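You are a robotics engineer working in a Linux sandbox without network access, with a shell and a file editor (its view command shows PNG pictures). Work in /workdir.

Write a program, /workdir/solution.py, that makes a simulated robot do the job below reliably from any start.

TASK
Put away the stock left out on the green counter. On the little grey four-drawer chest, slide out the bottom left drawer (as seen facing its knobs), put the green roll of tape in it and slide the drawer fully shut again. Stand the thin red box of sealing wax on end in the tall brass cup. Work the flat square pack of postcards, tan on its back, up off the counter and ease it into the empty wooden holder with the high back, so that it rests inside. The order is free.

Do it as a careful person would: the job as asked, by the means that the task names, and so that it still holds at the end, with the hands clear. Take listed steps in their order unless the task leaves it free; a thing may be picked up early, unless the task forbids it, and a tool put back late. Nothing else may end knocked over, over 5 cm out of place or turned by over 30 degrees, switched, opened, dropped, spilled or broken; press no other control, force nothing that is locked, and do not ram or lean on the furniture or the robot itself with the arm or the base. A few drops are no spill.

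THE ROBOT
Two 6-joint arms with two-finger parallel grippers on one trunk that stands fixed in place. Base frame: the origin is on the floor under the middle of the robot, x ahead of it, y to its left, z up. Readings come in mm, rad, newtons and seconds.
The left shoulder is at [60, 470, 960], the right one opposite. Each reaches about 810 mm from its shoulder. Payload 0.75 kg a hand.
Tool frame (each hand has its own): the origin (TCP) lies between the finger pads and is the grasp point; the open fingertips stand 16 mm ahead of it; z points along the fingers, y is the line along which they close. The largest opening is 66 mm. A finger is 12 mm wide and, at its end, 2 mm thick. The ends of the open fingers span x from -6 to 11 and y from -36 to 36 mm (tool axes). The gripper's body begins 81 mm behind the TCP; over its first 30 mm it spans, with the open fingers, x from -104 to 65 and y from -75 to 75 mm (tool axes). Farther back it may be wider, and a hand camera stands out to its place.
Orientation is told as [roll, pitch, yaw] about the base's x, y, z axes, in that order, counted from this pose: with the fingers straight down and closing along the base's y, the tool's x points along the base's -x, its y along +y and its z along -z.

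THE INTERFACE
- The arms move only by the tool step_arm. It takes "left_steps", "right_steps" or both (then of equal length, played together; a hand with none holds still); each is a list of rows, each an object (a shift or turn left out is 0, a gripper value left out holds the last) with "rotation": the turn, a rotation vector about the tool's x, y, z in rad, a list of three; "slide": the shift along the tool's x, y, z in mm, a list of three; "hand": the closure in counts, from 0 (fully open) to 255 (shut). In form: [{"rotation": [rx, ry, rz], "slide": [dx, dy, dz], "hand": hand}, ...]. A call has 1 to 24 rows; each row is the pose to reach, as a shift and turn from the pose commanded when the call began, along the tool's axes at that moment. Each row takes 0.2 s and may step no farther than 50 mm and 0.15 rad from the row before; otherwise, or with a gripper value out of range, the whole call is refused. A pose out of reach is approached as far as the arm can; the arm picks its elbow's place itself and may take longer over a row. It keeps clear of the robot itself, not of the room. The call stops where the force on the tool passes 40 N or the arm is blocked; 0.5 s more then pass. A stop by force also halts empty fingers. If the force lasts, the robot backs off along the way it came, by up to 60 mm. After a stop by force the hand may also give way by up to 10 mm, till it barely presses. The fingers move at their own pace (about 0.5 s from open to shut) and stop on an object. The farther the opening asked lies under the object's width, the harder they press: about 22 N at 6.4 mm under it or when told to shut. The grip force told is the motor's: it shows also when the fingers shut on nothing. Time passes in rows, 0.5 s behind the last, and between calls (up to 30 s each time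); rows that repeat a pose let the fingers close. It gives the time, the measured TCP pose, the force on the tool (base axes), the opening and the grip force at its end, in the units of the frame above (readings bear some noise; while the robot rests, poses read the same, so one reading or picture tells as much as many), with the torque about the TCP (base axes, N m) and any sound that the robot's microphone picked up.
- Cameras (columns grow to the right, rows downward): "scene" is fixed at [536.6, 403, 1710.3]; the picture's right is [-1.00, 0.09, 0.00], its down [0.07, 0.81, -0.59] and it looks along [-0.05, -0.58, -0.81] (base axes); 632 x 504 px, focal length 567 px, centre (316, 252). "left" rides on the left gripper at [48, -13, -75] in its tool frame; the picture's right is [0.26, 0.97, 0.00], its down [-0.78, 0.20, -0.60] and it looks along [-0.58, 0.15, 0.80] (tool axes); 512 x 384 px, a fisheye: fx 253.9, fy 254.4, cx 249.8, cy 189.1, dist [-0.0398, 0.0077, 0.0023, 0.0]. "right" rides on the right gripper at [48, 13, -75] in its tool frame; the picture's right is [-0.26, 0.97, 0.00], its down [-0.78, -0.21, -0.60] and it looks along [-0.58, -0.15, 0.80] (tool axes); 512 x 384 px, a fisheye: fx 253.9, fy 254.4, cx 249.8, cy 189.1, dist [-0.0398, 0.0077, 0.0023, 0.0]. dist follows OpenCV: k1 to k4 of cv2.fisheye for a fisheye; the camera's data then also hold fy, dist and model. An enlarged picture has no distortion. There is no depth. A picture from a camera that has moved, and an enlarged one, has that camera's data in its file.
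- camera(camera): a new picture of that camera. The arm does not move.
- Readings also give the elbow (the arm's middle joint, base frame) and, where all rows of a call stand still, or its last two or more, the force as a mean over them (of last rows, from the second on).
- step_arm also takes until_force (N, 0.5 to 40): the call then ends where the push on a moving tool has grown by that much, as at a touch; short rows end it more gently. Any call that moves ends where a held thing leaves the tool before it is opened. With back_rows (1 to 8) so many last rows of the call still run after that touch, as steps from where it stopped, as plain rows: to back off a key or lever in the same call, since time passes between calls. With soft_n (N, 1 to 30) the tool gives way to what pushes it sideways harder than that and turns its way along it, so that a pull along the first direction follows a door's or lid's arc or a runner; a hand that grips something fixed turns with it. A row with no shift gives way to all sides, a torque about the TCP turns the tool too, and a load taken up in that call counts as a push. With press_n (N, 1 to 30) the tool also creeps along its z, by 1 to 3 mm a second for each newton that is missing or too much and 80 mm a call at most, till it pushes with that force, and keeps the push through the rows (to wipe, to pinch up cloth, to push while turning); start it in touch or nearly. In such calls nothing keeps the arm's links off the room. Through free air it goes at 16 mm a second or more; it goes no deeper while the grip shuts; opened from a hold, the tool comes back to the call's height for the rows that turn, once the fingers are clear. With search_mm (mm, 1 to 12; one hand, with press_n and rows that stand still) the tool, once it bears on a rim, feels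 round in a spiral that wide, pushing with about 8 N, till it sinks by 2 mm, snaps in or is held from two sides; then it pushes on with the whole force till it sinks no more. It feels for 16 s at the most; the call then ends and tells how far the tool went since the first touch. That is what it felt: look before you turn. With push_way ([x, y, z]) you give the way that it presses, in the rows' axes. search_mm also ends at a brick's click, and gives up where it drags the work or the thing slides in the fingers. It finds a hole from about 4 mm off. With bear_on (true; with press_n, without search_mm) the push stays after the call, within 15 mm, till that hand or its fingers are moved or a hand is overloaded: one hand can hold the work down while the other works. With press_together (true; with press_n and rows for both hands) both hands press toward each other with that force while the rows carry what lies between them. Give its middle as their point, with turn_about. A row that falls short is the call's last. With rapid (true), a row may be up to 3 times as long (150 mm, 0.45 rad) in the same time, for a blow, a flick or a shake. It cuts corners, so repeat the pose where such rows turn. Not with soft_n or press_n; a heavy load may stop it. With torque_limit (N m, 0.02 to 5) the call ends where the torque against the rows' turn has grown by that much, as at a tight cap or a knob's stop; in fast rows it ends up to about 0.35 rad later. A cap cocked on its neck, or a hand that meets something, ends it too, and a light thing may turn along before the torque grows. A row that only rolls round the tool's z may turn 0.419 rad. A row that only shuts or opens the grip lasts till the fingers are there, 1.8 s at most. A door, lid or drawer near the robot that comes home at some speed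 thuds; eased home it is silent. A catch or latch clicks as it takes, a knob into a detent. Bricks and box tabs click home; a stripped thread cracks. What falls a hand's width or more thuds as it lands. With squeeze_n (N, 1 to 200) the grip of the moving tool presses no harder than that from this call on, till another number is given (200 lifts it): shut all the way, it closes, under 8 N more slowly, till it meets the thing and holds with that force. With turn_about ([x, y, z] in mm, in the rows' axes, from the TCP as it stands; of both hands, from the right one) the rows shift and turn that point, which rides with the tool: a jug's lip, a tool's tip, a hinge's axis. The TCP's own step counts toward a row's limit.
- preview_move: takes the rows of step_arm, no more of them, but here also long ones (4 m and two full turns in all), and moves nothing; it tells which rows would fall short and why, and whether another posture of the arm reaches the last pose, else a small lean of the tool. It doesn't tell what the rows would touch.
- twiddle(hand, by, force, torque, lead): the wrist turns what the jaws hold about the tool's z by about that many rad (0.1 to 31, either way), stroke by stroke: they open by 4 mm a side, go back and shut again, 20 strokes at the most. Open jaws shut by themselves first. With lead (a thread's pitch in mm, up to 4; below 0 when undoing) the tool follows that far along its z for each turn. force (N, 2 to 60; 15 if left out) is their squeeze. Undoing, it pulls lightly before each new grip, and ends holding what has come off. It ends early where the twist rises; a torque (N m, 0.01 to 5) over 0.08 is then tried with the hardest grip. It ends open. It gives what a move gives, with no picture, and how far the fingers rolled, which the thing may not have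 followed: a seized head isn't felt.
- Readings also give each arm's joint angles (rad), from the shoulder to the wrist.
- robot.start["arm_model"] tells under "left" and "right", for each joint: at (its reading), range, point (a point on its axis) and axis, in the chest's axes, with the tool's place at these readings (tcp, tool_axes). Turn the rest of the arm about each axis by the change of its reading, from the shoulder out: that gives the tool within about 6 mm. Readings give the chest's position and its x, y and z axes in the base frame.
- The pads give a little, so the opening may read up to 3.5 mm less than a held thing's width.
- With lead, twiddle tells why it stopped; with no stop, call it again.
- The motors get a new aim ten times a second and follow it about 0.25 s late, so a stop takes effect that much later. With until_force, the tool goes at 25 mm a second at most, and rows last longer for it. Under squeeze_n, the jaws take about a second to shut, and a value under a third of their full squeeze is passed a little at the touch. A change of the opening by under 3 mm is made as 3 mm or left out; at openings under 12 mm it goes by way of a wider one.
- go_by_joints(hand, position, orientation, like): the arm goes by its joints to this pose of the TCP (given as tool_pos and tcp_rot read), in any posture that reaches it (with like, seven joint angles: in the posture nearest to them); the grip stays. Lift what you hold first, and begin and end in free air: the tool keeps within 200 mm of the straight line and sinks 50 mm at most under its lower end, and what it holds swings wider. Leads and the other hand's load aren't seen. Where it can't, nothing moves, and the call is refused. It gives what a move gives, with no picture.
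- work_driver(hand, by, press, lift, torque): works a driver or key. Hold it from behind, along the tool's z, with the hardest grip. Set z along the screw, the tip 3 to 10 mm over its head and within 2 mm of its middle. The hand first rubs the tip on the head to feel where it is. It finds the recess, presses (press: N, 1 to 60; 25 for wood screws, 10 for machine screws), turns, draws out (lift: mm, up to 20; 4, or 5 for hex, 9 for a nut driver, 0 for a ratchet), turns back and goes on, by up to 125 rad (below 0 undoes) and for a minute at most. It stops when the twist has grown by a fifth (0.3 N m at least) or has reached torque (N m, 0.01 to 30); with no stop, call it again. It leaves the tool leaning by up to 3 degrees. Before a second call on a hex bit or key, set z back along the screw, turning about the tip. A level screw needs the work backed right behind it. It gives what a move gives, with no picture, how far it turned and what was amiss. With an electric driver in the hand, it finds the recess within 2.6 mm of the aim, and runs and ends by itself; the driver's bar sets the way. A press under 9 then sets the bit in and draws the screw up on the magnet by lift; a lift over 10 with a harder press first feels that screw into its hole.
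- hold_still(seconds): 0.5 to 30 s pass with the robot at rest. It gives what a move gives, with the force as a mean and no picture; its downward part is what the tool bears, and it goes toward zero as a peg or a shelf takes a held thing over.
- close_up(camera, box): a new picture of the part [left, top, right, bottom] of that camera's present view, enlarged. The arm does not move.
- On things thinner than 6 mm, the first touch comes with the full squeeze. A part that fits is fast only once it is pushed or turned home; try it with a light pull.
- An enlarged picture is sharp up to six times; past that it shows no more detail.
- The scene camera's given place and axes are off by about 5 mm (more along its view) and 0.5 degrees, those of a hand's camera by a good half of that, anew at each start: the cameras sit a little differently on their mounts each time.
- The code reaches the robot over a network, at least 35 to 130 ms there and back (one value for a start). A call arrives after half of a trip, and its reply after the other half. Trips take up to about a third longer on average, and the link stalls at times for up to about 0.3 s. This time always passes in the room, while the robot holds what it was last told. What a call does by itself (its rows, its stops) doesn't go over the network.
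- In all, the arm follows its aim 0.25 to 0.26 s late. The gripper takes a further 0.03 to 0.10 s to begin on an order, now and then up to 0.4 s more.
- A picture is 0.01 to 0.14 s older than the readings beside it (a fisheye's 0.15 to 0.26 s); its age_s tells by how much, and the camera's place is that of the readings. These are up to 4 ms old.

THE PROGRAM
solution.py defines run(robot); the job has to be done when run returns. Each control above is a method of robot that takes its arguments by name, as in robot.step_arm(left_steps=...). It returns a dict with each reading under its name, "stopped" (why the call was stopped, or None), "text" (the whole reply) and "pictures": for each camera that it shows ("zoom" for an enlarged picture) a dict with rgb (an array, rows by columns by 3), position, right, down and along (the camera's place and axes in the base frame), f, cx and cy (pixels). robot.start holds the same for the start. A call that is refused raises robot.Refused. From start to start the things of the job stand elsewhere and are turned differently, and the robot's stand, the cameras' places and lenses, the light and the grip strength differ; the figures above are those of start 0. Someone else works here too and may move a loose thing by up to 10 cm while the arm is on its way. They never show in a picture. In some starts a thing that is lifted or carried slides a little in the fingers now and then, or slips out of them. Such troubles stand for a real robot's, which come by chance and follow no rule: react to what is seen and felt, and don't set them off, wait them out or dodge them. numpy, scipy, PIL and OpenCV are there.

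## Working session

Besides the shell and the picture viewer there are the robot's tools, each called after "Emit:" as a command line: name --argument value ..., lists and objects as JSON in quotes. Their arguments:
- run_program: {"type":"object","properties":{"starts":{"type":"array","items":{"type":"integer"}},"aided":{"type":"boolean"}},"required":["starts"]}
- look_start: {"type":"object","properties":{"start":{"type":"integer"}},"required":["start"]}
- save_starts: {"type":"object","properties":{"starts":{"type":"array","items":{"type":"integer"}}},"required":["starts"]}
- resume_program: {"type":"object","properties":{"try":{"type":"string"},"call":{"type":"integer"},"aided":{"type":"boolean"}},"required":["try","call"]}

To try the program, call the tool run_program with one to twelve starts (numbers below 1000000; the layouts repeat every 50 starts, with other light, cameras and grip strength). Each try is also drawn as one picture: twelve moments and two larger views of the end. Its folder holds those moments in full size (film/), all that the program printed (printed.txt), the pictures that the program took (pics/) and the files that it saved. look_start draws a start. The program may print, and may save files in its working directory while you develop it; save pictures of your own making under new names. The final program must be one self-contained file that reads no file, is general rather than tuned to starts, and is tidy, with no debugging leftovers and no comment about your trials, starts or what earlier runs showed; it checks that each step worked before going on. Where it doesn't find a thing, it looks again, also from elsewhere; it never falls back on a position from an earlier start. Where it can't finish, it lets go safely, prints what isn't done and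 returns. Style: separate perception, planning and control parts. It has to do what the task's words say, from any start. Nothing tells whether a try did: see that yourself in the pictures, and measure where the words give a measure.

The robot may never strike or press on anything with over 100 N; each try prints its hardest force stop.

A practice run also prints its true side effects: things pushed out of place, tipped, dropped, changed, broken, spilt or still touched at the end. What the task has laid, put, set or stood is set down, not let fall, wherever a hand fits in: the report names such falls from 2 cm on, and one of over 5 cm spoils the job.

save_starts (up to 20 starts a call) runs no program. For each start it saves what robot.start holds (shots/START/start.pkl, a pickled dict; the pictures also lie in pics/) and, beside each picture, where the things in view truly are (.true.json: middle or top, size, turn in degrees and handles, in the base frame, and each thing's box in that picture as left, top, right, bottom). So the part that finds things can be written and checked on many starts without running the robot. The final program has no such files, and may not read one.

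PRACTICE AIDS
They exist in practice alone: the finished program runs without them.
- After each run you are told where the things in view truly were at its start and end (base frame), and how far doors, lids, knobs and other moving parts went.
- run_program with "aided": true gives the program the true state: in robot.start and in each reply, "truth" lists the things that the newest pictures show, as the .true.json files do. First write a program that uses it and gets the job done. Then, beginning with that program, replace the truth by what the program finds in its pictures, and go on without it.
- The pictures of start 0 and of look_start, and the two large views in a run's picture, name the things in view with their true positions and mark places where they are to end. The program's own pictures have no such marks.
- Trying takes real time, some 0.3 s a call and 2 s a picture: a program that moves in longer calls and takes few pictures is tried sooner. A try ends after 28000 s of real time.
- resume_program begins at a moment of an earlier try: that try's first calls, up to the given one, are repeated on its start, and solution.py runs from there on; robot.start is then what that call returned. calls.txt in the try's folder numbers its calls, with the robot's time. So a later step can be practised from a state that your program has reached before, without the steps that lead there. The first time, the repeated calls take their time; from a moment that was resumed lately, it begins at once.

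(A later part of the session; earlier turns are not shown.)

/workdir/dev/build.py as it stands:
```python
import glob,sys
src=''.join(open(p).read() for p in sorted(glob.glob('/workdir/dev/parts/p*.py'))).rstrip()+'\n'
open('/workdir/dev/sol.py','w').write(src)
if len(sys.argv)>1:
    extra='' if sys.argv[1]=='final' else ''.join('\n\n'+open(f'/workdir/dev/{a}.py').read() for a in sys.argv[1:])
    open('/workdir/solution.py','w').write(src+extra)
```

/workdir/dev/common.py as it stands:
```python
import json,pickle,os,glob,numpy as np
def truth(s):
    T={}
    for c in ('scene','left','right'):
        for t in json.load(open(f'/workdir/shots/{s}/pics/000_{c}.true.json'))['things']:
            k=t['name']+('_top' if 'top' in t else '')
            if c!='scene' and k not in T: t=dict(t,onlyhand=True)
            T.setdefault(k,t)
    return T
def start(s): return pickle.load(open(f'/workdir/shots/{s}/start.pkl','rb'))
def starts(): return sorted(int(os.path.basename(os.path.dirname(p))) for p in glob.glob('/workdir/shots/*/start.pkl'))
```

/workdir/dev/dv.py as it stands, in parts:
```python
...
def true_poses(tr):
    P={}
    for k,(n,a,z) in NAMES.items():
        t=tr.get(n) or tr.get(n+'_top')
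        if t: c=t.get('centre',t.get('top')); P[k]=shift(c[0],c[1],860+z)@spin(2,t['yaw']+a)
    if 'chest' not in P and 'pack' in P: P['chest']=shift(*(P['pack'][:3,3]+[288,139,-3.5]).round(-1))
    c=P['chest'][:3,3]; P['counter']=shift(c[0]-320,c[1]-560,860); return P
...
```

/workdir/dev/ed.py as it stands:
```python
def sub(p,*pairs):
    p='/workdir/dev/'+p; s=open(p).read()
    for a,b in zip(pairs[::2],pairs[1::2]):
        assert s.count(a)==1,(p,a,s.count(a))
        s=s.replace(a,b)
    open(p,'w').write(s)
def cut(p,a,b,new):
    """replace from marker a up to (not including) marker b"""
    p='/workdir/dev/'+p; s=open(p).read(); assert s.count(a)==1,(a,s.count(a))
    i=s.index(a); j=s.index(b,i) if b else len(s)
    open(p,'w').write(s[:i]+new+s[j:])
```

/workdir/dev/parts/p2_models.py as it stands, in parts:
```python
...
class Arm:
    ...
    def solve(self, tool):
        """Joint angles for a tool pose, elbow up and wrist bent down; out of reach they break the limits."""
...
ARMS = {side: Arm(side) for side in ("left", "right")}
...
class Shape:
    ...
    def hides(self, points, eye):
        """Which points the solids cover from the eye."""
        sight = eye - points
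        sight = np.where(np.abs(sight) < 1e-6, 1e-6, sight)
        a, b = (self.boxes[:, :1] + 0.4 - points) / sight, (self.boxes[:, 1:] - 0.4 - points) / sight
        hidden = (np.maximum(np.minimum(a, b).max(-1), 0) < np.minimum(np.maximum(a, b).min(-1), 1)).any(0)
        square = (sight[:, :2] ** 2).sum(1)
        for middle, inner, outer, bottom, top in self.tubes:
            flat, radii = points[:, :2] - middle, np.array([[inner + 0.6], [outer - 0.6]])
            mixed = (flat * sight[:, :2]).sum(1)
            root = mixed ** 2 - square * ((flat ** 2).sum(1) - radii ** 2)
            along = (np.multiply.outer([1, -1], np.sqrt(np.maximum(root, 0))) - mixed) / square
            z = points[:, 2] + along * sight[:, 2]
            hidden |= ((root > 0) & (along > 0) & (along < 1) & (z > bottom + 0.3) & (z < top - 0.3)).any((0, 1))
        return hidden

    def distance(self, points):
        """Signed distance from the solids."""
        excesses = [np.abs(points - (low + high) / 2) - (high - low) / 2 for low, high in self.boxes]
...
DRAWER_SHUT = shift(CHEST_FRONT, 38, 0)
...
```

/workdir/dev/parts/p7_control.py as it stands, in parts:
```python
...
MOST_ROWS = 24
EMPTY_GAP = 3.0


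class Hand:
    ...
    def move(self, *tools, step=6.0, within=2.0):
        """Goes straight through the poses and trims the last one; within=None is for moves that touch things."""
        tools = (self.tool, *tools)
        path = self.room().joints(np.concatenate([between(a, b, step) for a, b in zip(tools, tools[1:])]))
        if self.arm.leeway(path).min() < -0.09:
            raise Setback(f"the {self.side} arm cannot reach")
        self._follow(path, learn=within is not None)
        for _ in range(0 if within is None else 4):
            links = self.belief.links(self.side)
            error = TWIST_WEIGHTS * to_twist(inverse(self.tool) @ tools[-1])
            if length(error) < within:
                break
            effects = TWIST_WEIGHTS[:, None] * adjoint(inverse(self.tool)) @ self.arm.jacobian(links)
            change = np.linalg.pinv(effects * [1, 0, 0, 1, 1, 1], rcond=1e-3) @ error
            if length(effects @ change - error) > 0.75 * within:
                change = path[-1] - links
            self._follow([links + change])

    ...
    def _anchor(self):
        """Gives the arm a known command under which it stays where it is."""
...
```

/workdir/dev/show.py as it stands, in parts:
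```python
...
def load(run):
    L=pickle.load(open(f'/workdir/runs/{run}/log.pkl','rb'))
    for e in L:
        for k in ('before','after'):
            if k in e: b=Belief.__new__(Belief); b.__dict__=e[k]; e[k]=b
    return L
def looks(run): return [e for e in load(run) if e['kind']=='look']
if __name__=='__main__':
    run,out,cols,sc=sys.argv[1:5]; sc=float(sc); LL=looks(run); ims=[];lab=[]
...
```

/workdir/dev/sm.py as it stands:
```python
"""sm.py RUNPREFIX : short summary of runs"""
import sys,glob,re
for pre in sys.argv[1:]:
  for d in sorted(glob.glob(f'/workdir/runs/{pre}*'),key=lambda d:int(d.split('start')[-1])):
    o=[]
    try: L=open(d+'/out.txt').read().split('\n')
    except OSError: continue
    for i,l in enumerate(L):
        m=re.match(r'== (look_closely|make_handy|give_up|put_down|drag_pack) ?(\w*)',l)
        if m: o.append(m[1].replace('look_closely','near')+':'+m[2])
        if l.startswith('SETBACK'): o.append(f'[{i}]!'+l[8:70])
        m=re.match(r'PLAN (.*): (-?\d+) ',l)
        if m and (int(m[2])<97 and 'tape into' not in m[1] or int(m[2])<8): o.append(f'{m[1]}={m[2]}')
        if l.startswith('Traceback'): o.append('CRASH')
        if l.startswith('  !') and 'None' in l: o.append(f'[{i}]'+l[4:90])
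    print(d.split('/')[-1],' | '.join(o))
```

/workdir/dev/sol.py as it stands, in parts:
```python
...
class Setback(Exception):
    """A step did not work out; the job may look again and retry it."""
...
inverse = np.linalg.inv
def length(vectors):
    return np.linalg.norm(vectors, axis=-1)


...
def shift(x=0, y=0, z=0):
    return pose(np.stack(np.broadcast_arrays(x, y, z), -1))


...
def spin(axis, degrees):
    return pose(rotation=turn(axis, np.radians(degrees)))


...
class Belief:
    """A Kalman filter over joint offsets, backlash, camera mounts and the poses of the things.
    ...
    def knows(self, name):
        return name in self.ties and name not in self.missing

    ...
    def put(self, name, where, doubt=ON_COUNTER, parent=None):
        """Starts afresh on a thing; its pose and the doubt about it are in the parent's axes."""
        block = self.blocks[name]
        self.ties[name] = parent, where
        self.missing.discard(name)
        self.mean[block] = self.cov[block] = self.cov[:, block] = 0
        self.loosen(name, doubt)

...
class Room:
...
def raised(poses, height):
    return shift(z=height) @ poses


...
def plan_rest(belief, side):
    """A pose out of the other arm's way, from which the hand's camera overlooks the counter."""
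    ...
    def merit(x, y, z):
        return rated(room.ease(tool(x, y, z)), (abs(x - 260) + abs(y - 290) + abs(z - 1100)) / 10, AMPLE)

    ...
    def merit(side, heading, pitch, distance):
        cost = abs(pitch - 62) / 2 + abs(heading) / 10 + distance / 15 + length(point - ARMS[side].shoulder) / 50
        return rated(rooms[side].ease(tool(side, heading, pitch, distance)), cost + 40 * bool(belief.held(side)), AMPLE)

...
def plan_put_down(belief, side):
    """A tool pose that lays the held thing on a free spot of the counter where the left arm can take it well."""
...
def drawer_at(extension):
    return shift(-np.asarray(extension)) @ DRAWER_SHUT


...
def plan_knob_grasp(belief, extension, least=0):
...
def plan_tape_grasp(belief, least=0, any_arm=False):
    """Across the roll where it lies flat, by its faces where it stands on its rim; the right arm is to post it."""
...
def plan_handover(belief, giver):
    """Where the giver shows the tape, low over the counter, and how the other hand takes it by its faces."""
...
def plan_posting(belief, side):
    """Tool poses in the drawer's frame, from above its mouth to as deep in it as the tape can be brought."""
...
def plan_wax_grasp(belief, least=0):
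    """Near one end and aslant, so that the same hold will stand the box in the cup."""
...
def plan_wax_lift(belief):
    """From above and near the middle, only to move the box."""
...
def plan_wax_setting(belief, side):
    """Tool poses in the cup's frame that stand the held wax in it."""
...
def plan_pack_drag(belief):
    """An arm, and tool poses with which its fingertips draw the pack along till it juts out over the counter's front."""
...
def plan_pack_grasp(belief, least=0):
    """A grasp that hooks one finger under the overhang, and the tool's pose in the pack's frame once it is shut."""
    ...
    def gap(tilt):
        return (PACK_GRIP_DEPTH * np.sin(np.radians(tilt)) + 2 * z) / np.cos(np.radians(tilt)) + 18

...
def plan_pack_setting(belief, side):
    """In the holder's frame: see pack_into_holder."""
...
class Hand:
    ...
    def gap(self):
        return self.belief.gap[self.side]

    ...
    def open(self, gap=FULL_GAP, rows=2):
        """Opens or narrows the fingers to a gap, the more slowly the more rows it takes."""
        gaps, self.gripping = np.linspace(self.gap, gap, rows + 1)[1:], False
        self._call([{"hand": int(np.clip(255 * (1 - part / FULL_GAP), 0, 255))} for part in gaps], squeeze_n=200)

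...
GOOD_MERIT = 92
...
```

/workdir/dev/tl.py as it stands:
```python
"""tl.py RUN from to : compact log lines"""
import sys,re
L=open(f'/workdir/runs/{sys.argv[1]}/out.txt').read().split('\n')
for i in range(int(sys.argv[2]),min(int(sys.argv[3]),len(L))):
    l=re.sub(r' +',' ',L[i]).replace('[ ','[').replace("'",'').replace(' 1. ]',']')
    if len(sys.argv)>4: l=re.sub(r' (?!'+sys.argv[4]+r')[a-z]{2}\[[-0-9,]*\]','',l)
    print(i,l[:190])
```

View /tmp/a.png

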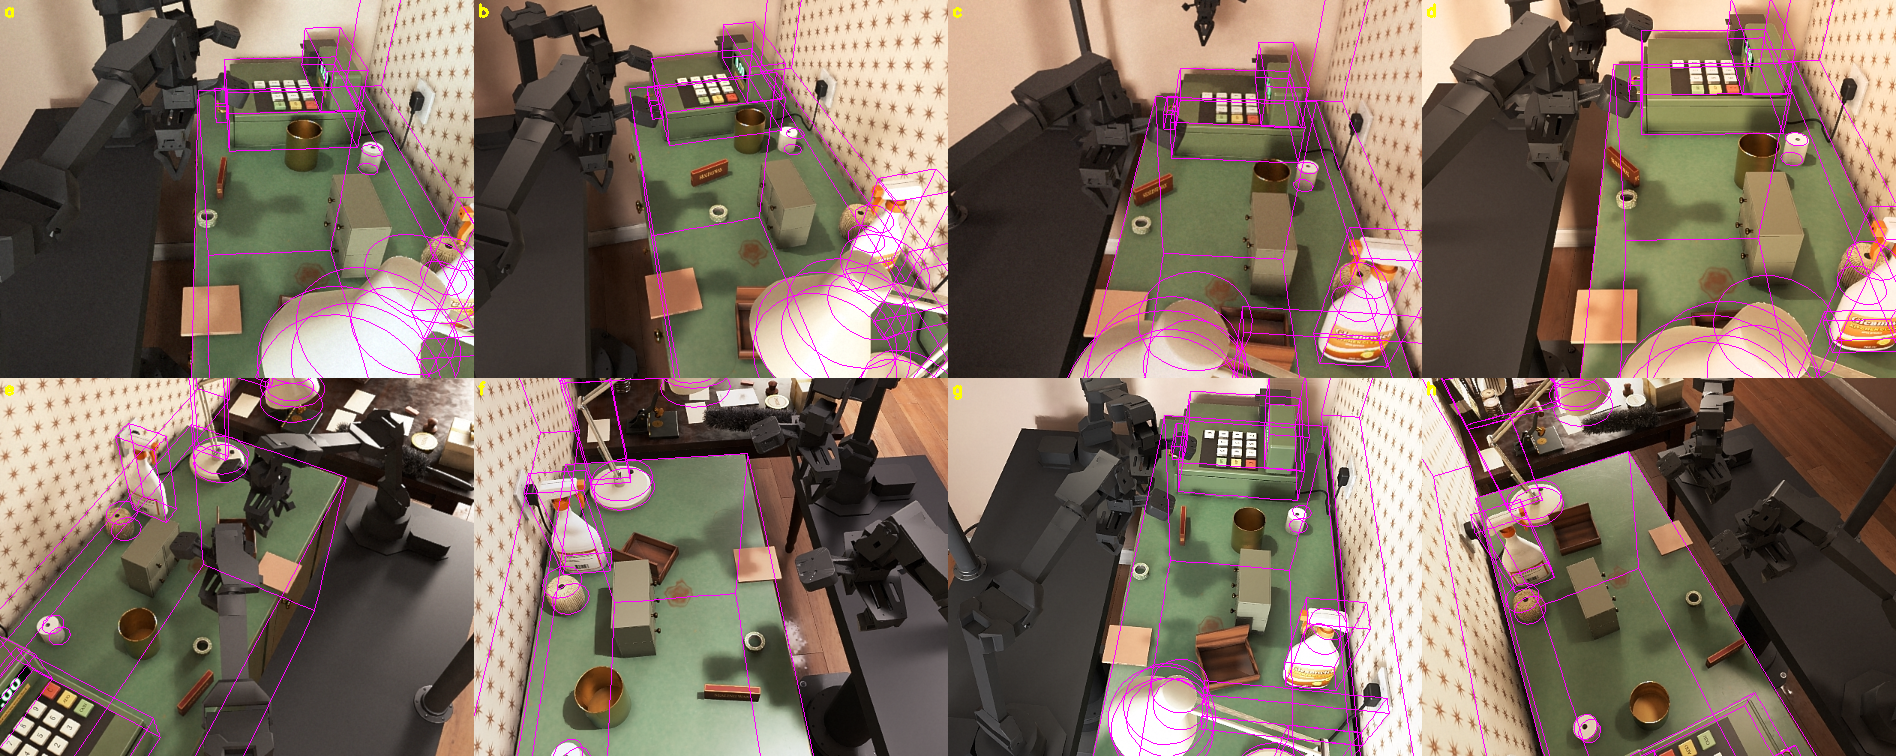

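```bash
cd /workdir/dev; cat > /tmp/e.py <<'E'
from ed import *
sub('parts/p2_models.py',
'''            hidden |= ((root > 0) & (along > 0) & (along < 1) & (z > bottom + 0.3) & (z < top - 0.3)).any((0, 1))
''','''            hidden |= ((root > 0) & (along > 0) & (along < 1) & (z > bottom + 0.3) & (z < top - 0.3)).any((0, 1))
            along = ((bottom + top) / 2 - points[:, 2]) / sight[:, 2]
            radius = length(flat + along[:, None] * sight[:, :2])
            hidden |= (along > 0) & (along < 1) & (radius > radii[0]) & (radius < radii[1])
''')
E
./py /tmp/e.py; python3 build.py; cat > /workdir/dev/pl.py <<'E'
"""pl.py wax|pack|tape|drag starts... : offline plans on true layouts"""
from dv import *
import sol
REP=[]
_bp=sol.best_plan
def bp(what,merit,bounds,*ch,**kw):
    t0=time.time()
    try: v=_bp(what,merit,bounds,*ch,**kw)
    except Setback: REP.append(f'FAIL({what})'); raise
    m=merit(*v[:len(ch)],*np.array(v[len(ch):])[:,None])[0]
    REP.append(f"{what.split()[0]}:{m:.0f} {[x if isinstance(x,str) else round(float(x)) for x in v if not isinstance(x,np.ndarray)]}".replace(', ',',').replace("'",'')); return v
sol.best_plan=bp
def rest(b,side): n=len(REP); b.motors[side]=ARMS[side].solve(plan_rest(b,side)); del REP[n:]
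def world(s):
    b=Belief(start(s))
    for k,P in true_poses(truth(s)).items(): b.put(k,P)
    if not b.knows('cup'): b.put('cup',pickle.load(open(f'/workdir/dev/cache/{s}.pkl','rb'))['cup'])
    b.put('drawer',DRAWER_SHUT,[.3]*6,'chest')
    for side in ARMS: rest(b,side)
    REP.clear(); return b
def take(b,name,g,grip=None):
    grip=g.grip if grip is None else grip
    b.motors[g.side]=ARMS[g.side].solve(raised(b[name]@g.grip,40)); b.gap[g.side]=g.width; b.put(name,inverse(grip),[1]*6,g.side)
def relay(b,name,g):
    take(b,name,g); T=plan_put_down(b,g.side); b.put(name,T@inverse(g.grip)); rest(b,g.side)
def wax(b):
    try: g=plan_wax_grasp(b,GOOD_MERIT)
    except NoRoom:
        try: relay(b,'wax',plan_wax_lift(b))
        except NoRoom: pass
        g=plan_wax_grasp(b)
    take(b,'wax',g); plan_wax_setting(b,g.side)
def pack(b):
    for k in ('wax','tape'): del b.ties[k]
    try: g,l,h=plan_pack_grasp(b,GOOD_MERIT)
    except NoRoom:
        try: side,T=plan_pack_drag(b); b.put('pack',T[-1]@inverse(T[0])@b['pack'])
        except NoRoom: pass
        g,l,h=plan_pack_grasp(b)
    take(b,'pack',g,h); plan_pack_setting(b,g.side)
def tape(b):
    b.put('wax',b['cup']@shift(z=58)@spin(0,90)); plan_knob_grasp(b,50); b.put('drawer',drawer_at(50),[.3]*6,'chest')
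    try: g=plan_tape_grasp(b,GOOD_MERIT)
    except NoRoom:
        try: relay(b,'tape',plan_tape_grasp(b,any_arm=True))
        except NoRoom: pass
        g=plan_tape_grasp(b)
    take(b,'tape',g); T,g2=plan_handover(b,'left')
    b.motors['left']=ARMS['left'].solve(T); take(b,'tape',g2); rest(b,'left'); plan_posting(b,'right')
if __name__=='__main__':
  f=globals()[sys.argv[1]]
  for s in [int(a) for a in sys.argv[2:]]:
    if s==46: continue
    try: b=world(s); f(b)
    except Setback: pass
    except KeyError as e: REP.append(f'no {e}')
    print(s,*REP,flush=True)
E
(./py pl.py wax $(seq 0 49) > /tmp/wax.txt &) ; ./py pl.py pack $(seq 0 49) > /tmp/pack.txt; cat /tmp/pack.txt | cut -c1-170; sleep 45; cut -c1-200 /tmp/wax.txt
```

```text
0 take:98 [right,90,90,-37,27,-6,4] stand:109 [90,-5,1]
1 take:108 [right,90,90,-3,31,12,12] stand:116 [90,12,12]
2 take:101 [right,-90,-90,-6,30,-1,-7] stand:110 [-90,0,-6]
3 take:108 [right,90,90,0,30,12,12] stand:116 [90,12,12]
4 take:107 [right,-90,90,2,30,10,10] stand:115 [90,10,12]
5 take:108 [right,-90,-90,-3,31,12,12] stand:116 [-90,12,12]
6 take:108 [right,-90,90,2,30,10,11] stand:115 [90,11,11]
7 take:109 [right,90,-90,4,26,12,11] stand:116 [-90,12,12]
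8 take:106 [right,-90,-90,28,26,12,12] stand:116 [-90,12,12]
9 take:108 [right,-90,90,0,30,11,10] stand:116 [90,12,12]
10 take:108 [right,-90,90,0,31,12,12] stand:116 [90,12,12]
11 take:106 [right,-90,-90,-1,30,7,8] stand:114 [-90,7,11]
12 take:101 [right,-90,90,0,30,-6,12] stand:109 [90,-6,5]
13 take:103 [right,-90,90,-25,33,9,10] stand:115 [90,9,11]
14 take:105 [right,-90,90,-1,30,4,5] stand:113 [90,5,8]
15 take:107 [right,-90,-90,-18,26,11,11] stand:116 [-90,12,12]
16 take:108 [right,-90,90,0,30,12,12] stand:116 [90,12,12]
17 take:108 [right,-90,90,0,30,12,12] stand:116 [90,12,12]
18 take:109 [right,90,90,0,26,12,12] stand:116 [90,12,12]
19 take:107 [right,90,-90,10,31,12,12] stand:116 [-90,12,12]
20 take:108 [right,-90,90,0,30,12,12] stand:116 [90,12,12]
21 take:103 [right,90,-90,4,30,1,5] stand:111 [-90,1,8]
22 take:108 [right,-90,90,1,30,12,9] stand:116 [90,12,10]
23 take:108 [right,-90,90,0,30,12,12] stand:116 [90,12,12]
24 take:108 [right,-90,90,0,30,12,12] stand:116 [90,12,12]
25 take:103 [right,90,90,1,30,0,-2] stand:111 [90,1,-2]
26 take:100 [right,-90,-90,-19,32,-3,9] stand:110 [-90,-3,10]
27 take:107 [right,90,90,9,31,12,12] stand:116 [90,12,12]
28 take:103 [right,90,90,1,30,2,-3] stand:111 [90,3,-3]
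29 take:107 [right,90,90,-5,30,11,10] stand:116 [90,12,12]
30 take:107 [right,-90,90,-9,31,11,12] stand:116 [90,12,12]
31 take:108 [right,-90,-90,0,30,12,12] stand:116 [90,12,12]
32 take:108 [right,90,90,0,30,12,12] stand:116 [90,12,12]
33 take:108 [right,-90,-90,0,30,12,12] stand:116 [90,12,12]
34 take:108 [right,-90,-90,-3,30,11,11] stand:116 [-90,12,12]
35 take:110 [right,-90,90,0,26,12,12] stand:116 [90,12,12]
36 take:102 [right,90,-90,30,35,8,12] stand:114 [-90,8,10]
37 take:104 [right,90,-90,23,33,11,11] stand:116 [-90,12,12]
38 take:108 [right,90,-90,0,30,12,12] stand:116 [90,12,12]
39 take:104 [right,90,-90,19,32,11,5] stand:115 [-90,12,6]
40 take:108 [right,-90,-90,0,30,12,12] stand:116 [90,12,12]
41 take:108 [right,-90,90,0,30,12,12] stand:116 [-90,12,12]
42 take:105 [right,-90,90,-17,32,9,9] stand:115 [90,9,11]
43 take:108 [right,-90,-90,0,30,10,10] stand:115 [-90,10,11]
44 take:106 [right,90,-90,14,32,12,11] stand:116 [-90,12,12]
45 take:98 [right,-90,-90,-4,30,-12,-3] stand:107 [-90,-12,7]
47 no 'holder'
48 take:108 [right,-90,-90,0,30,12,12] stand:116 [90,12,12]
49 take:108 [right,-90,-90,0,30,12,12] stand:116 [90,12,12]
0 stand:111 [left,180,44,17,32,0,0,5,1,21] stand:104 [0,0,5,0,14]
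1 stand:106 [left,180,60,17,32,27,0,0,7,14] stand:106 [53,0,0,7,0]
2 stand:115 [left,180,37,25,29,3,1,1,0,2] stand:112 [2,1,0,0,5]
3 stand:107 [left,180,57,15,32,-22,0,0,2,30] stand:110 [12,1,1,3,0]
4 stand:115 [left,0,34,20,26,-14,0,1,0,1] stand:113 [11,0,0,0,7]
5 stand:108 [left,180,56,18,31,15,1,1,7,4] stand:107 [61,0,0,6,0]
6 stand:108 [left,180,52,17,29,0,0,3,4,16] stand:104 [4,0,3,4,14]
7 stand:115 [left,180,46,18,28,21,0,0,0,0] stand:113 [12,0,0,0,6]
8 stand:116 [left,180,35,20,21,0,0,1,0,0] stand:113 [1,1,0,0,9]
9 stand:103 [left,0,57,16,24,15,0,0,10,6] stand:103 [-13,0,0,10,0]
10 stand:116 [left,180,39,21,25,0,0,0,0,0] stand:112 [0,0,0,0,0]
11 stand:95 [left,180,73,13,32,-21,1,0,11,24] stand:100 [14,1,0,12,3]
12 stand:115 [left,0,32,21,25,25,0,0,0,3] stand:111 [17,1,0,0,3]
13 FAIL(stand the wax in the cup) lift:91 [left,0,84,38,14] put:95 [100,86,-50,-19] stand:104 [left,0,54,14,23,-7,0,0,5,8] stand:106 [12,0,0,6,6]
14 stand:115 [left,0,40,18,30,31,0,0,0,5] stand:113 [9,0,0,0,6]
15 stand:115 [left,180,48,18,32,2,0,0,0,7] stand:111 [0,0,0,0,14]
16 stand:116 [left,180,47,18,29,-2,0,0,0,0] stand:114 [0,0,0,0,0]
17 stand:115 [left,0,28,21,25,-16,1,0,0,5] stand:112 [-13,1,0,0,9]
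18 FAIL(stand the wax in the cup) lift:103 [left,180,88,54,14] put:87 [101,198,144,-1] stand:102 [left,0,56,16,32,14,0,0,3,6] stand:105 [-17,0,0,8,7]
19 stand:109 [left,0,44,18,29,-11,1,1,4,21] stand:110 [11,0,0,3,14]
20 stand:115 [left,180,42,19,28,-1,3,1,0,1] stand:112 [0,2,0,0,9]
21 stand:115 [left,180,42,18,26,0,0,1,0,1] stand:113 [11,0,0,0,0]
22 stand:108 [left,180,34,21,21,0,0,2,1,7] stand:110 [0,0,0,0,13]
23 stand:115 [left,180,37,21,29,0,1,0,0,2] stand:112 [0,0,0,0,6]
24 stand:111 [left,0,46,18,32,11,0,0,1,0] stand:111 [7,0,0,3,1]
25 stand:115 [left,0,39,19,28,26,0,0,0,0] stand:111 [23,1,0,0,11]
26 stand:116 [left,180,32,21,19,-1,0,0,0,0] stand:112 [1,1,0,0,8]
27 stand:106 [left,0,53,15,31,26,0,0,4,3] stand:108 [45,0,0,5,2]
28 stand:115 [left,180,47,18,31,-4,0,1,0,4] stand:112 [2,1,0,1,8]
29 stand:114 [left,180,43,18,24,1,1,0,1,9] stand:112 [27,0,0,0,1]
30 stand:106 [left,180,57,17,25,24,0,0,7,9] stand:105 [-14,0,0,7,2]
31 stand:116 [left,180,41,22,32,5,0,0,0,0] stand:113 [3,0,0,0,1]
32 stand:115 [left,0,36,20,27,16,2,0,0,3] stand:113 [-12,0,0,0,2]
33 stand:112 [left,0,42,20,32,-13,0,0,0,16] stand:111 [7,0,0,1,11]
34 stand:113 [left,180,47,18,26,-3,2,1,2,2] stand:112 [0,0,0,1,1]
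35 FAIL(stand the wax in the cup) lift:112 [right,0,54,54,26] put:98 [107,-163,120,-13] stand:113 [left,0,40,18,29,20,2,1,2,1] stand:112 [45,0,0,1,1]
36 stand:115 [left,0,30,21,25,20,1,0,0,0] stand:112 [-13,0,0,0,9]
37 stand:115 [left,180,43,18,25,17,0,0,0,6] stand:113 [1,0,0,0,1]
38 stand:115 [left,180,47,18,30,8,1,0,0,2] stand:113 [1,0,0,0,1]
39 stand:95 [left,180,74,12,29,-14,1,0,12,23] stand:100 [-36,1,0,12,4]
40 stand:115 [left,180,48,18,32,4,1,0,0,1] stand:113 [7,1,0,1,5]
41 FAIL(stand the wax in the cup) lift:116 [left,0,80,54,26] put:96 [100,70,-51,-3] stand:105 [left,0,55,15,30,10,0,0,7,3] stand:105 [6,0,0,7,8]
42 stand:115 [left,180,46,19,31,0,0,2,0,0] stand:113 [1,1,0,0,0]
43 stand:115 [left,0,34,20,27,-10,2,0,0,2] stand:113 [-13,0,0,0,1]
44 stand:111 [left,0,41,19,31,16,1,1,1,29] stand:111 [-11,0,0,1,15]
45 stand:115 [left,180,47,18,29,0,0,0,0,10] stand:113 [0,0,0,0,4]
47 stand:114 [left,180,48,18,31,19,0,0,0,14] stand:113 [10,0,0,0,0]
```

```bash
cd /workdir/dev; tail -3 /tmp/wax.txt | cut -c1-200; grep -n "margin=" parts/p6_plans.py | wc -l; grep -n "out of reach" parts/p7_control.py; cat > /tmp/a.py <<'E'
import re,glob,numpy as np
E=[]
for f in glob.glob('/workdir/runs/01[123]_start*/out.txt'):
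    if '013_start2' in f: continue
    L=open(f).read().split('\n')
    for l,n in zip(L,L[1:]):
        m=re.search(r'rows (\d+) .*err \[(.*?)\].*gap \S+ ?(touch)?',l)
        if m and not m[3] and not re.match(r'  [lr] \d+ rows 1 ',n): E.append((int(m[1]),np.linalg.norm(np.array(m[2].split(),float))))
E=np.array(E); print(len(E),np.percentile(E[E[:,0]==1,1],[50,90,99,100]),np.percentile(E[E[:,0]>1,1],[50,90,99,100]))
E
python3 /tmp/a.py
```

```text
47 stand:114 [left,180,48,18,31,19,0,0,0,14] stand:113 [10,0,0,0,0]
48 stand:115 [left,180,37,19,20,13,0,0,0,2] stand:113 [0,0,0,0,3]
49 stand:115 [left,0,35,21,32,12,0,0,0,2] stand:113 [-12,1,1,0,2]
6
110:        stopped = self.reply["stopped"] or "out of reach" in self.reply["text"] and "out of reach"
390 [ 0.9999875   2.8800756   7.92328243 20.07710138] [ 1.57638748  3.16795565 16.13565637 73.24998294]
```

```bash
cd /workdir/dev; cat > /tmp/e.py <<'E'
from ed import *
sub('parts/p7_control.py',
'''            if length(error) < within:
                break
''','''            if length(error) < within:
                break
            if length(error) > HELD_UP:
                raise Setback(f"the {self.side} arm is held up")
''',
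'EMPTY_GAP = 3.0\n','EMPTY_GAP = 3.0\nHELD_UP = 16.0\n',
'''        stopped = self.reply["stopped"] or "out of reach" in self.reply["text"] and "out of reach"
        if stopped:
            self._anchor()
''','''        stopped = "out of reach" if "out of reach" in self.reply["text"] else self.reply["stopped"]
        if stopped:
            self._anchor()
''')
E
./py /tmp/e.py; python3 build.py harness main
```

```text
(no output)
```

Emit:
run_program --starts '[2,5,35,18]' --aided true

```text
start 2: the program ran to its end; ended at 323 s after 200 calls; force stops 0; side effects: none; picture: runs/015_start2/film.png
truly, at the start (base frame, mm): third small drawer middle [597.0, -32.0, 888.0], slid to 0.0 (shut 0.0, open 50.0); washi tape roll middle [347.0, 11.0, 867.0], turned -131.0 degrees; third small drawer tray top [597.0, -32.0, 868.0], turned -90.0 degrees; sealing wax box middle [349.0, 186.0, 883.0], turned -84.0 degrees; brass cup top [574.0, 230.0, 864.0], turned 77.0 degrees; postcard pack middle [312.0, -209.0, 863.0], turned -90.0 degrees; postcard box top [572.0, -332.0, 865.0], turned 177.0 degrees; cash key middle [501.0, 347.0, 965.0], slid to -0.0 (shut 0.0, open 3.0); second small drawer middle [597.0, -108.0, 953.0], slid to 0.0 (shut 0.0, open 50.0); first small drawer middle [597.0, -32.0, 953.0], slid to 0.0 (shut 0.0, open 50.0); add key middle [543.0, 347.0, 965.0], slid to -0.0 (shut 0.0, open 3.0); brass cup middle [574.0, 230.0, 910.0], turned 77.0 degrees; three key middle [501.0, 392.0, 965.0], slid to -0.0 (shut 0.0, open 3.0); small drawer chest middle [600.0, -70.0, 927.0], turned -90.0 degrees; fourth small drawer middle [597.0, -108.0, 888.0], slid to 0.0 (shut 0.0, open 50.0); clear key middle [585.0, 347.0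, 965.0], slid to -0.0 (shut 0.0, open 3.0)
truly, at the end (base frame, mm): third small drawer middle [609.0, -35.0, 888.0], slid to -0.0 (shut 0.0, open 50.0); third small drawer tray top [609.0, -35.0, 868.0], turned -93.0 degrees; sealing wax box middle [572.0, 229.0, 918.0], turned 50.0 degrees; brass cup top [574.0, 230.0, 864.0], turned 77.0 degrees; postcard pack middle [569.0, -365.0, 915.0], turned -3.0 degrees; postcard box top [572.0, -332.0, 865.0], turned 177.0 degrees; cash key middle [501.0, 347.0, 965.0], slid to -0.0 (shut 0.0, open 3.0); zero key middle [459.0, 470.0, 965.0], slid to -0.0 (shut 0.0, open 3.0); add key middle [543.0, 347.0, 965.0], slid to -0.0 (shut 0.0, open 3.0); cash drawer middle [483.0, 469.0, 889.0], slid to 0.0 (shut 0.0, open 170.0); clear key middle [585.0, 347.0, 965.0], slid to -0.0 (shut 0.0, open 3.0); nine key middle [585.0, 392.0, 965.0], slid to -0.0 (shut 0.0, open 3.0); postcard box middle [572.0, -332.0, 901.0], turned 177.0 degrees; brass cup middle [574.0, 230.0, 910.0], turned 77.0 degrees; seven key middle [585.0, 470.0, 965.0], slid to -0.0 (shut 0.0, open 3.0); cash register middle [550.0, 470.0, 960.0], turned -90.0 degrees
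truly, parts that move: third small drawer slides from 0 (shut) to 50 (open) mm: 0 at the start, 0 to 50 on the way, -0 at the end; cash key slides from 0 (shut) to 3 (open) mm: -0 at the start, -0 to -0 on the way, -0 at the end; second small drawer slides from 0 (shut) to 50 (open) mm: 0 at the start, 0 to 0.2 on the way, 0 at the end; first small drawer slides from 0 (shut) to 50 (open) mm: 0 at the start, 0 to 0 on the way, 0 at the end; add key slides from 0 (shut) to 3 (open) mm: -0 at the start, -0 to -0 on the way, -0 at the end; three key slides from 0 (shut) to 3 (open) mm: -0 at the start, -0 to -0 on the way, -0 at the end; fourth small drawer slides from 0 (shut) to 50 (open) mm: 0 at the start, 0 to 0 on the way, 0 at the end; clear key slides from 0 (shut) to 3 (open) mm: -0 at the start, -0 to -0 on the way, -0 at the end
Setback: the right arm was stopped: stopped in row 6 (right hand): the held thing left the tool; the commanded pose is now the measured one.

start 5: the program ran to its end; ended at 341 s after 199 calls; force stops 0; side effects: none; picture: runs/015_start5/film.png
truly, at the start (base frame, mm): third small drawer middle [597.0, -32.0, 888.0], slid to 0.0 (shut 0.0, open 50.0); washi tape roll middle [306.0, 28.0, 867.0], turned 118.0 degrees; third small drawer tray top [597.0, -32.0, 868.0], turned -90.0 degrees; sealing wax box middle [342.0, 153.0, 883.0], turned 173.0 degrees; postcard pack middle [312.0, -209.0, 863.0], turned -90.0 degrees; postcard box top [470.0, -275.0, 865.0], turned -106.0 degrees; postcard box middle [470.0, -275.0, 901.0], turned -106.0 degrees; second small drawer middle [597.0, -108.0, 953.0], slid to 0.0 (shut 0.0, open 50.0); cash key middle [501.0, 347.0, 965.0], slid to -0.0 (shut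 0.0, open 3.0); first small drawer middle [597.0, -32.0, 953.0], slid to 0.0 (shut 0.0, open 50.0); brass cup middle [548.0, 236.0, 910.0], turned 27.0 degrees; small drawer chest middle [600.0, -70.0, 927.0], turned -90.0 degrees; add key middle [543.0, 347.0, 965.0], slid to -0.0 (shut 0.0, open 3.0); fourth small drawer middle [597.0, -108.0, 888.0], slid to 0.0 (shut 0.0, open 50.0); three key middle [501.0, 392.0, 965.0], slid to -0.0 (shut 0.0, open 3.0); six key middle [543.0, 392.0, 965.0], slid to -0.0 (shut 0.0, open 3.0)
truly, at the end (base frame, mm): third small drawer middle [600.0, -31.0, 888.0], slid to 0.0 (shut 0.0, open 50.0); third small drawer tray top [600.0, -31.0, 868.0], turned -91.0 degrees; sealing wax box middle [546.0, 237.0, 918.0], turned -64.0 degrees; postcard pack middle [503.0, -285.0, 916.0], turned -106.0 degrees; postcard box top [470.0, -275.0, 865.0], turned -106.0 degrees; cash key middle [501.0, 347.0, 965.0], slid to -0.0 (shut 0.0, open 3.0); three key middle [501.0, 392.0, 965.0], slid to -0.0 (shut 0.0, open 3.0); zero key middle [459.0, 470.0, 965.0], slid to -0.0 (shut 0.0, open 3.0); postcard box middle [470.0, -275.0, 901.0], turned -106.0 degrees; two key middle [501.0, 431.0, 965.0], slid to -0.0 (shut 0.0, open 3.0); add key middle [543.0, 347.0, 965.0], slid to -0.0 (shut 0.0, open 3.0); one key middle [501.0, 470.0, 965.0], slid to -0.0 (shut 0.0, open 3.0); six key middle [543.0, 392.0, 965.0], slid to -0.0 (shut 0.0, open 3.0); five key middle [543.0, 431.0, 965.0], slid to -0.0 (shut 0.0, open 3.0); cash drawer middle [483.0, 469.0, 889.0], slid to 0.0 (shut 0.0, open 170.0); brass cup middle [548.0, 236.0, 910.0], turned 27.0 degrees
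truly, parts that move: third small drawer slides from 0 (shut) to 50 (open) mm: 0 at the start, 0 to 50 on the way, 0 at the end; second small drawer slides from 0 (shut) to 50 (open) mm: 0 at the start, 0 to 0 on the way, 0 at the end; cash key slides from 0 (shut) to 3 (open) mm: -0 at the start, -0 to -0 on the way, -0 at the end; first small drawer slides from 0 (shut) to 50 (open) mm: 0 at the start, 0 to 0 on the way, 0 at the end; add key slides from 0 (shut) to 3 (open) mm: -0 at the start, -0 to -0 on the way, -0 at the end; fourth small drawer slides from 0 (shut) to 50 (open) mm: 0 at the start, 0 to 0 on the way, 0 at the end; three key slides from 0 (shut) to 3 (open) mm: -0 at the start, -0 to -0 on the way, -0 at the end; six key slides from 0 (shut) to 3 (open) mm: -0 at the start, -0 to -0 on the way, -0 at the end

start 35: the program ran to its end; ended at 432 s after 254 calls; force stops 0; side effects: none; picture: runs/015_start35/film.png
truly, at the start (base frame, mm): third small drawer middle [647.0, -82.0, 888.0], slid to 0.0 (shut 0.0, open 50.0); washi tape roll middle [377.0, -2.0, 867.0], turned 3.0 degrees; third small drawer tray top [647.0, -82.0, 868.0], turned -90.0 degrees; sealing wax box middle [547.0, 41.0, 883.0], turned -46.0 degrees; brass cup top [547.0, 180.0, 864.0], turned 91.0 degrees; postcard pack middle [362.0, -259.0, 863.0], turned -90.0 degrees; postcard box top [639.0, -355.0, 865.0], turned 108.0 degrees; brass cup middle [547.0, 180.0, 910.0], turned 91.0 degrees; second small drawer middle [646.0, -158.0, 953.0], slid to 0.0 (shut 0.0, open 50.0); cash key middle [551.0, 297.0, 965.0], slid to -0.0 (shut 0.0, open 3.0); first small drawer middle [647.0, -82.0, 953.0], slid to 0.0 (shut 0.0, open 50.0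); small drawer chest middle [650.0, -120.0, 927.0], turned -90.0 degrees; fourth small drawer middle [646.0, -158.0, 888.0], slid to 0.0 (shut 0.0, open 50.0); add key middle [593.0, 297.0, 965.0], slid to -0.0 (shut 0.0, open 3.0); postcard box middle [639.0, -355.0, 901.0], turned 108.0 degrees; six key middle [593.0, 342.0, 965.0], slid to -0.0 (shut 0.0, open 3.0)
truly, at the end (base frame, mm): third small drawer middle [650.0, -82.0, 888.0], slid to -0.0 (shut 0.0, open 50.0); third small drawer tray top [650.0, -82.0, 868.0], turned -91.0 degrees; sealing wax box middle [546.0, 180.0, 918.0], turned -98.0 degrees; brass cup top [547.0, 180.0, 864.0], turned 91.0 degrees; postcard pack middle [607.0, -369.0, 916.0], turned 108.0 degrees; postcard box top [639.0, -355.0, 865.0], turned 108.0 degrees; cash key middle [551.0, 297.0, 965.0], slid to -0.0 (shut 0.0, open 3.0); three key middle [551.0, 342.0, 965.0], slid to -0.0 (shut 0.0, open 3.0); two key middle [551.0, 381.0, 965.0], slid to -0.0 (shut 0.0, open 3.0); add key middle [593.0, 297.0, 965.0], slid to -0.0 (shut 0.0, open 3.0); six key middle [593.0, 342.0, 965.0], slid to -0.0 (shut 0.0, open 3.0); cash drawer middle [533.0, 419.0, 889.0], slid to 0.0 (shut 0.0, open 170.0); brass cup middle [547.0, 180.0, 910.0], turned 91.0 degrees; five key middle [593.0, 381.0, 965.0], slid to -0.0 (shut 0.0, open 3.0); clear key middle [635.0, 297.0, 965.0], slid to -0.0 (shut 0.0, open 3.0); nine key middle [635.0, 342.0, 965.0], slid to -0.0 (shut 0.0, open 3.0)
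truly, parts that move: third small drawer slides from 0 (shut) to 50 (open) mm: 0 at the start, 0 to 50 on the way, -0 at the end; second small drawer slides from 0 (shut) to 50 (open) mm: 0 at the start, 0 to 0.1 on the way, 0.1 at the end; cash key slides from 0 (shut) to 3 (open) mm: -0 at the start, -0 to -0 on the way, -0 at the end; first small drawer slides from 0 (shut) to 50 (open) mm: 0 at the start, 0 to 0 on the way, 0 at the end; fourth small drawer slides from 0 (shut) to 50 (open) mm: 0 at the start, 0 to 0 on the way, 0 at the end; add key slides from 0 (shut) to 3 (open) mm: -0 at the start, -0 to -0 on the way, -0 at the end; six key slides from 0 (shut) to 3 (open) mm: -0 at the start, -0 to -0 on the way, -0 at the end; zero key slides from 0 (shut) to 3 (open) mm: -0 at the start, -0 to -0 on the way, -0 at the end
Setback: the wax has slid in the fingers.

start 18: the program ran to its end; ended at 532 s after 307 calls; force stops 0; side effects: none; picture: runs/015_start18/film.png
truly, at the start (base frame, mm): third small drawer middle [647.0, -32.0, 888.0], slid to 0.0 (shut 0.0, open 50.0); washi tape roll middle [396.0, 96.0, 867.0], turned -140.0 degrees; third small drawer tray top [647.0, -32.0, 868.0], turned -90.0 degrees; sealing wax box middle [563.0, 240.0, 883.0], turned -104.0 degrees; postcard pack middle [362.0, -209.0, 863.0], turned -90.0 degrees; postcard box top [513.0, -289.0, 865.0], turned 117.0 degrees; brass cup middle [513.0, 78.0, 910.0], turned 166.0 degrees; postcard box middle [513.0, -289.0, 901.0], turned 117.0 degrees; cash key middle [551.0, 347.0, 965.0], slid to -0.0 (shut 0.0, open 3.0); second small drawer middle [647.0, -108.0, 953.0], slid to 0.0 (shut 0.0, open 50.0); first small drawer middle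 [647.0, -32.0, 953.0], slid to 0.0 (shut 0.0, open 50.0); three key middle [551.0, 392.0, 965.0], slid to -0.0 (shut 0.0, open 3.0); small drawer chest middle [650.0, -70.0, 927.0], turned -90.0 degrees; add key middle [593.0, 347.0, 965.0], slid to -0.0 (shut 0.0, open 3.0); fourth small drawer middle [647.0, -108.0, 888.0], slid to 0.0 (shut 0.0, open 50.0)
truly, at the end (base frame, mm): third small drawer middle [651.0, -31.0, 888.0], slid to -0.0 (shut 0.0, open 50.0); third small drawer tray top [651.0, -31.0, 868.0], turned -92.0 degrees; sealing wax box middle [513.0, 81.0, 918.0], turned 33.0 degrees; postcard pack middle [483.0, -306.0, 916.0], turned 117.0 degrees; postcard box top [513.0, -289.0, 865.0], turned 117.0 degrees; cash key middle [551.0, 347.0, 965.0], slid to -0.0 (shut 0.0, open 3.0); postcard box middle [513.0, -289.0, 901.0], turned 117.0 degrees; zero key middle [509.0, 470.0, 965.0], slid to -0.0 (shut 0.0, open 3.0); three key middle [551.0, 392.0, 965.0], slid to -0.0 (shut 0.0, open 3.0); two key middle [551.0, 431.0, 965.0], slid to -0.0 (shut 0.0, open 3.0); add key middle [593.0, 347.0, 965.0], slid to -0.0 (shut 0.0, open 3.0); one key middle [551.0, 470.0, 965.0], slid to -0.0 (shut 0.0, open 3.0); six key middle [593.0, 392.0, 965.0], slid to -0.0 (shut 0.0, open 3.0); five key middle [593.0, 431.0, 965.0], slid to -0.0 (shut 0.0, open 3.0); cash drawer middle [533.0, 469.0, 889.0], slid to 0.0 (shut 0.0, open 170.0); brass cup middle [513.0, 78.0, 910.0], turned 167.0 degrees
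truly, parts that move: third small drawer slides from 0 (shut) to 50 (open) mm: 0 at the start, 0 to 50 on the way, -0 at the end; cash key slides from 0 (shut) to 3 (open) mm: -0 at the start, -0 to -0 on the way, -0 at the end; second small drawer slides from 0 (shut) to 50 (open) mm: 0 at the start, 0 to 0.1 on the way, 0.1 at the end; first small drawer slides from 0 (shut) to 50 (open) mm: 0 at the start, 0 to 0.1 on the way, 0.1 at the end; three key slides from 0 (shut) to 3 (open) mm: -0 at the start, -0 to -0 on the way, -0 at the end; add key slides from 0 (shut) to 3 (open) mm: -0 at the start, -0 to -0 on the way, -0 at the end; fourth small drawer slides from 0 (shut) to 50 (open) mm: 0 at the start, 0 to 0.1 on the way, 0.1 at the end; zero key slides from 0 (shut) to 3 (open) mm: -0 at the start, -0 to -0 on the way, -0 at the end
Setback: the wax is not to be seen.
```

```bash
cd /workdir/dev; python3 sm.py 015; grep -n "SETBACK" ../runs/015_start2/out.txt; n=$(grep -n "== shut_drawer" ../runs/015_start2/out.txt | head -1 | cut -d: -f1); python3 tl.py 015_start2 $((n-1)) $((n+45)) ch
```

```text
015_start2 [187]!the right arm was stopped: stopped in row 6 (right hand): the 
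015_start5 near:holder
015_start18 near:wax | near:cup | [25]!there is no room to stand the wax in the cup | make_handy:wax | put_down:left | put the wax down=87 | near:wax | near:wax | near:wax | near:wax | near:wax | near:wax | near:wax | near:wax | near:wax | near:wax | near:wax | near:wax | near:wax | [121]!the wax is not to be seen | take the knob=96 | [216]!there is no room to take the knob | take the knob=88 | near:wax | near:cup
015_start35 near:cup | [19]!there is no room to stand the wax in the cup | make_handy:wax | put_down:right | [84]!the wax has slid in the fingers | near:cup | near:holder
188:SETBACK the right arm was stopped: stopped in row 6 (right hand): the held thing left the tool; the commanded pose is now the measured one
144 == shut_drawer (call 135)
145 == slide_drawer 0 (call 135)
146 == with_room tape (call 135)
147 PLAN rest the arm: 160 [260, 290, 1100] 0.0s
148  r 136 rows 20 to [261.4 -294.1 1100.9] err [-0.7 -0.1 -0.4] F [8. 6. 6.] gap 19.2 
149 PLAN take the knob: 116 [right, 0, 33] 0.6s
150 == reach drawer right (call 137)
151  r 139 rows 20 to [450.4 -32.6 936.5] err [-0. -0.7 1.5] F [-8. -15. 2.] gap 26.0 
152 look 47 call 141 take_in [right, scene] 0.2s {} ch[-1,3,1]
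153  r 142 rows 7 to [483.6 -31.9 914.1] err [0.5 -0.9 0.6] F [-10. -15. 3.] gap 26.0 
154 look 48 call 143 take_in [right] 0.1s {} ch[-1,3,1]
155  r 144 rows 6 to [502.7 -33.6 904.1] err [-0. -0.3 -0.9] F [-12. -16. 4.] gap 26.0 
156 look 49 call 145 take_in [right] 0.2s {} ch[-1,3,1]
157  r 146 rows 1 to [502.8 -33.4 904. ] err [0.3 0.7 -0.8] F [-10. -19. 3.] gap 26.0 
158 == shut 10 (call 146)
159  gap 11.1
160  r 148 rows 18 to [556.2 -33.4 903.7] err [-4.3 4. 0.5] F [-17. -18. 5.] gap 11.1 touch
161 == leave_knob right right (call 148)
162  r 150 rows 5 to [516.7 -31.5 926.9] err [-0.9 -0.1 -2.7] F [15. 20. -5.] gap 26.0 touch
163 look 50 call 152 take_in [right, scene] 0.5s {} ch[-3,3,1]
164 look 51 call 152 locate [right, scene] 0.6s (drawer, 8, 0.24, [-36.4 38. -0.]) ch[-3,3,1]
165 == stow_pack (call 152)
166 == find pack (call 152)
167 PLAN rest the arm: 160 [260, 290, 1100] 0.0s
168  r 153 rows 22 to [262.5 -289.4 1101.5] err [-1. -0.8 -0.6] F [6. 9. 6.] gap 26.0 
169 look 52 call 158 take_in [scene, scene, left, right] 6.5s {pack: 1.93} ch[-3,3,1]
170 == find holder (call 158)
171 look 53 call 162 take_in [scene, scene, left, right] 3.8s {holder: 0.72} ch[-3,3,1]
172 == with_room pack (call 162)
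173 PLAN take the pack: 101 [right, -90, -90, -4, 31, -2, -9] 4.3s
174 == peel_pack right (call 162)
175 == reach pack right (call 162)
176  r 164 rows 19 to [234. -198.3 888.2] err [1.7 -0.1] F [1. -11. 4.] gap 36.0 
177 look 54 call 166 take_in [right, scene] 0.4s {} ch[-3,3,1]
178  r 167 rows 4 to [254.2 -200.5 875.5] err [-0.4 0.7 -0.8] F [-3. -9. 6.] gap 36.0 
179 look 55 call 168 take_in [right] 0.1s {} ch[-2,3,1]
180  r 169 rows 4 to [266.7 -201.9 869. ] err [1.1 1.6 0.8] F [-2. -1. 6.] gap 36.0 
181  r 170 rows 1 to [266.5 -201.9 869.1] err [-0.1 0.9 -0.5] F [2. 2. -4.] gap 36.0 
182 look 56 call 171 take_in [right] 0.1s {} ch[-2,3,1]
183  r 172 rows 1 to [266.9 -201.6 870.2] err [0. -1. -0.4] F [0. 12. -10.] gap 36.0 
184 == shut 6 (call 172)
185  gap 18.1
186  ! 174 step_arm stopped in row 6 (right hand): the held thing left the tool; the commanded pose is now the measured one []
187 SETBACK the right arm was stopped: stopped in row 6 (right hand): the held thing left the tool; the commanded pose is now the measured one
188  r 175 rows 12 to [277.1 -201.6 916.3] err [-5.3 -1.2 -24.5] F [1. 1. -3.] gap 10.4 touch
189 == recover (call 175)
```

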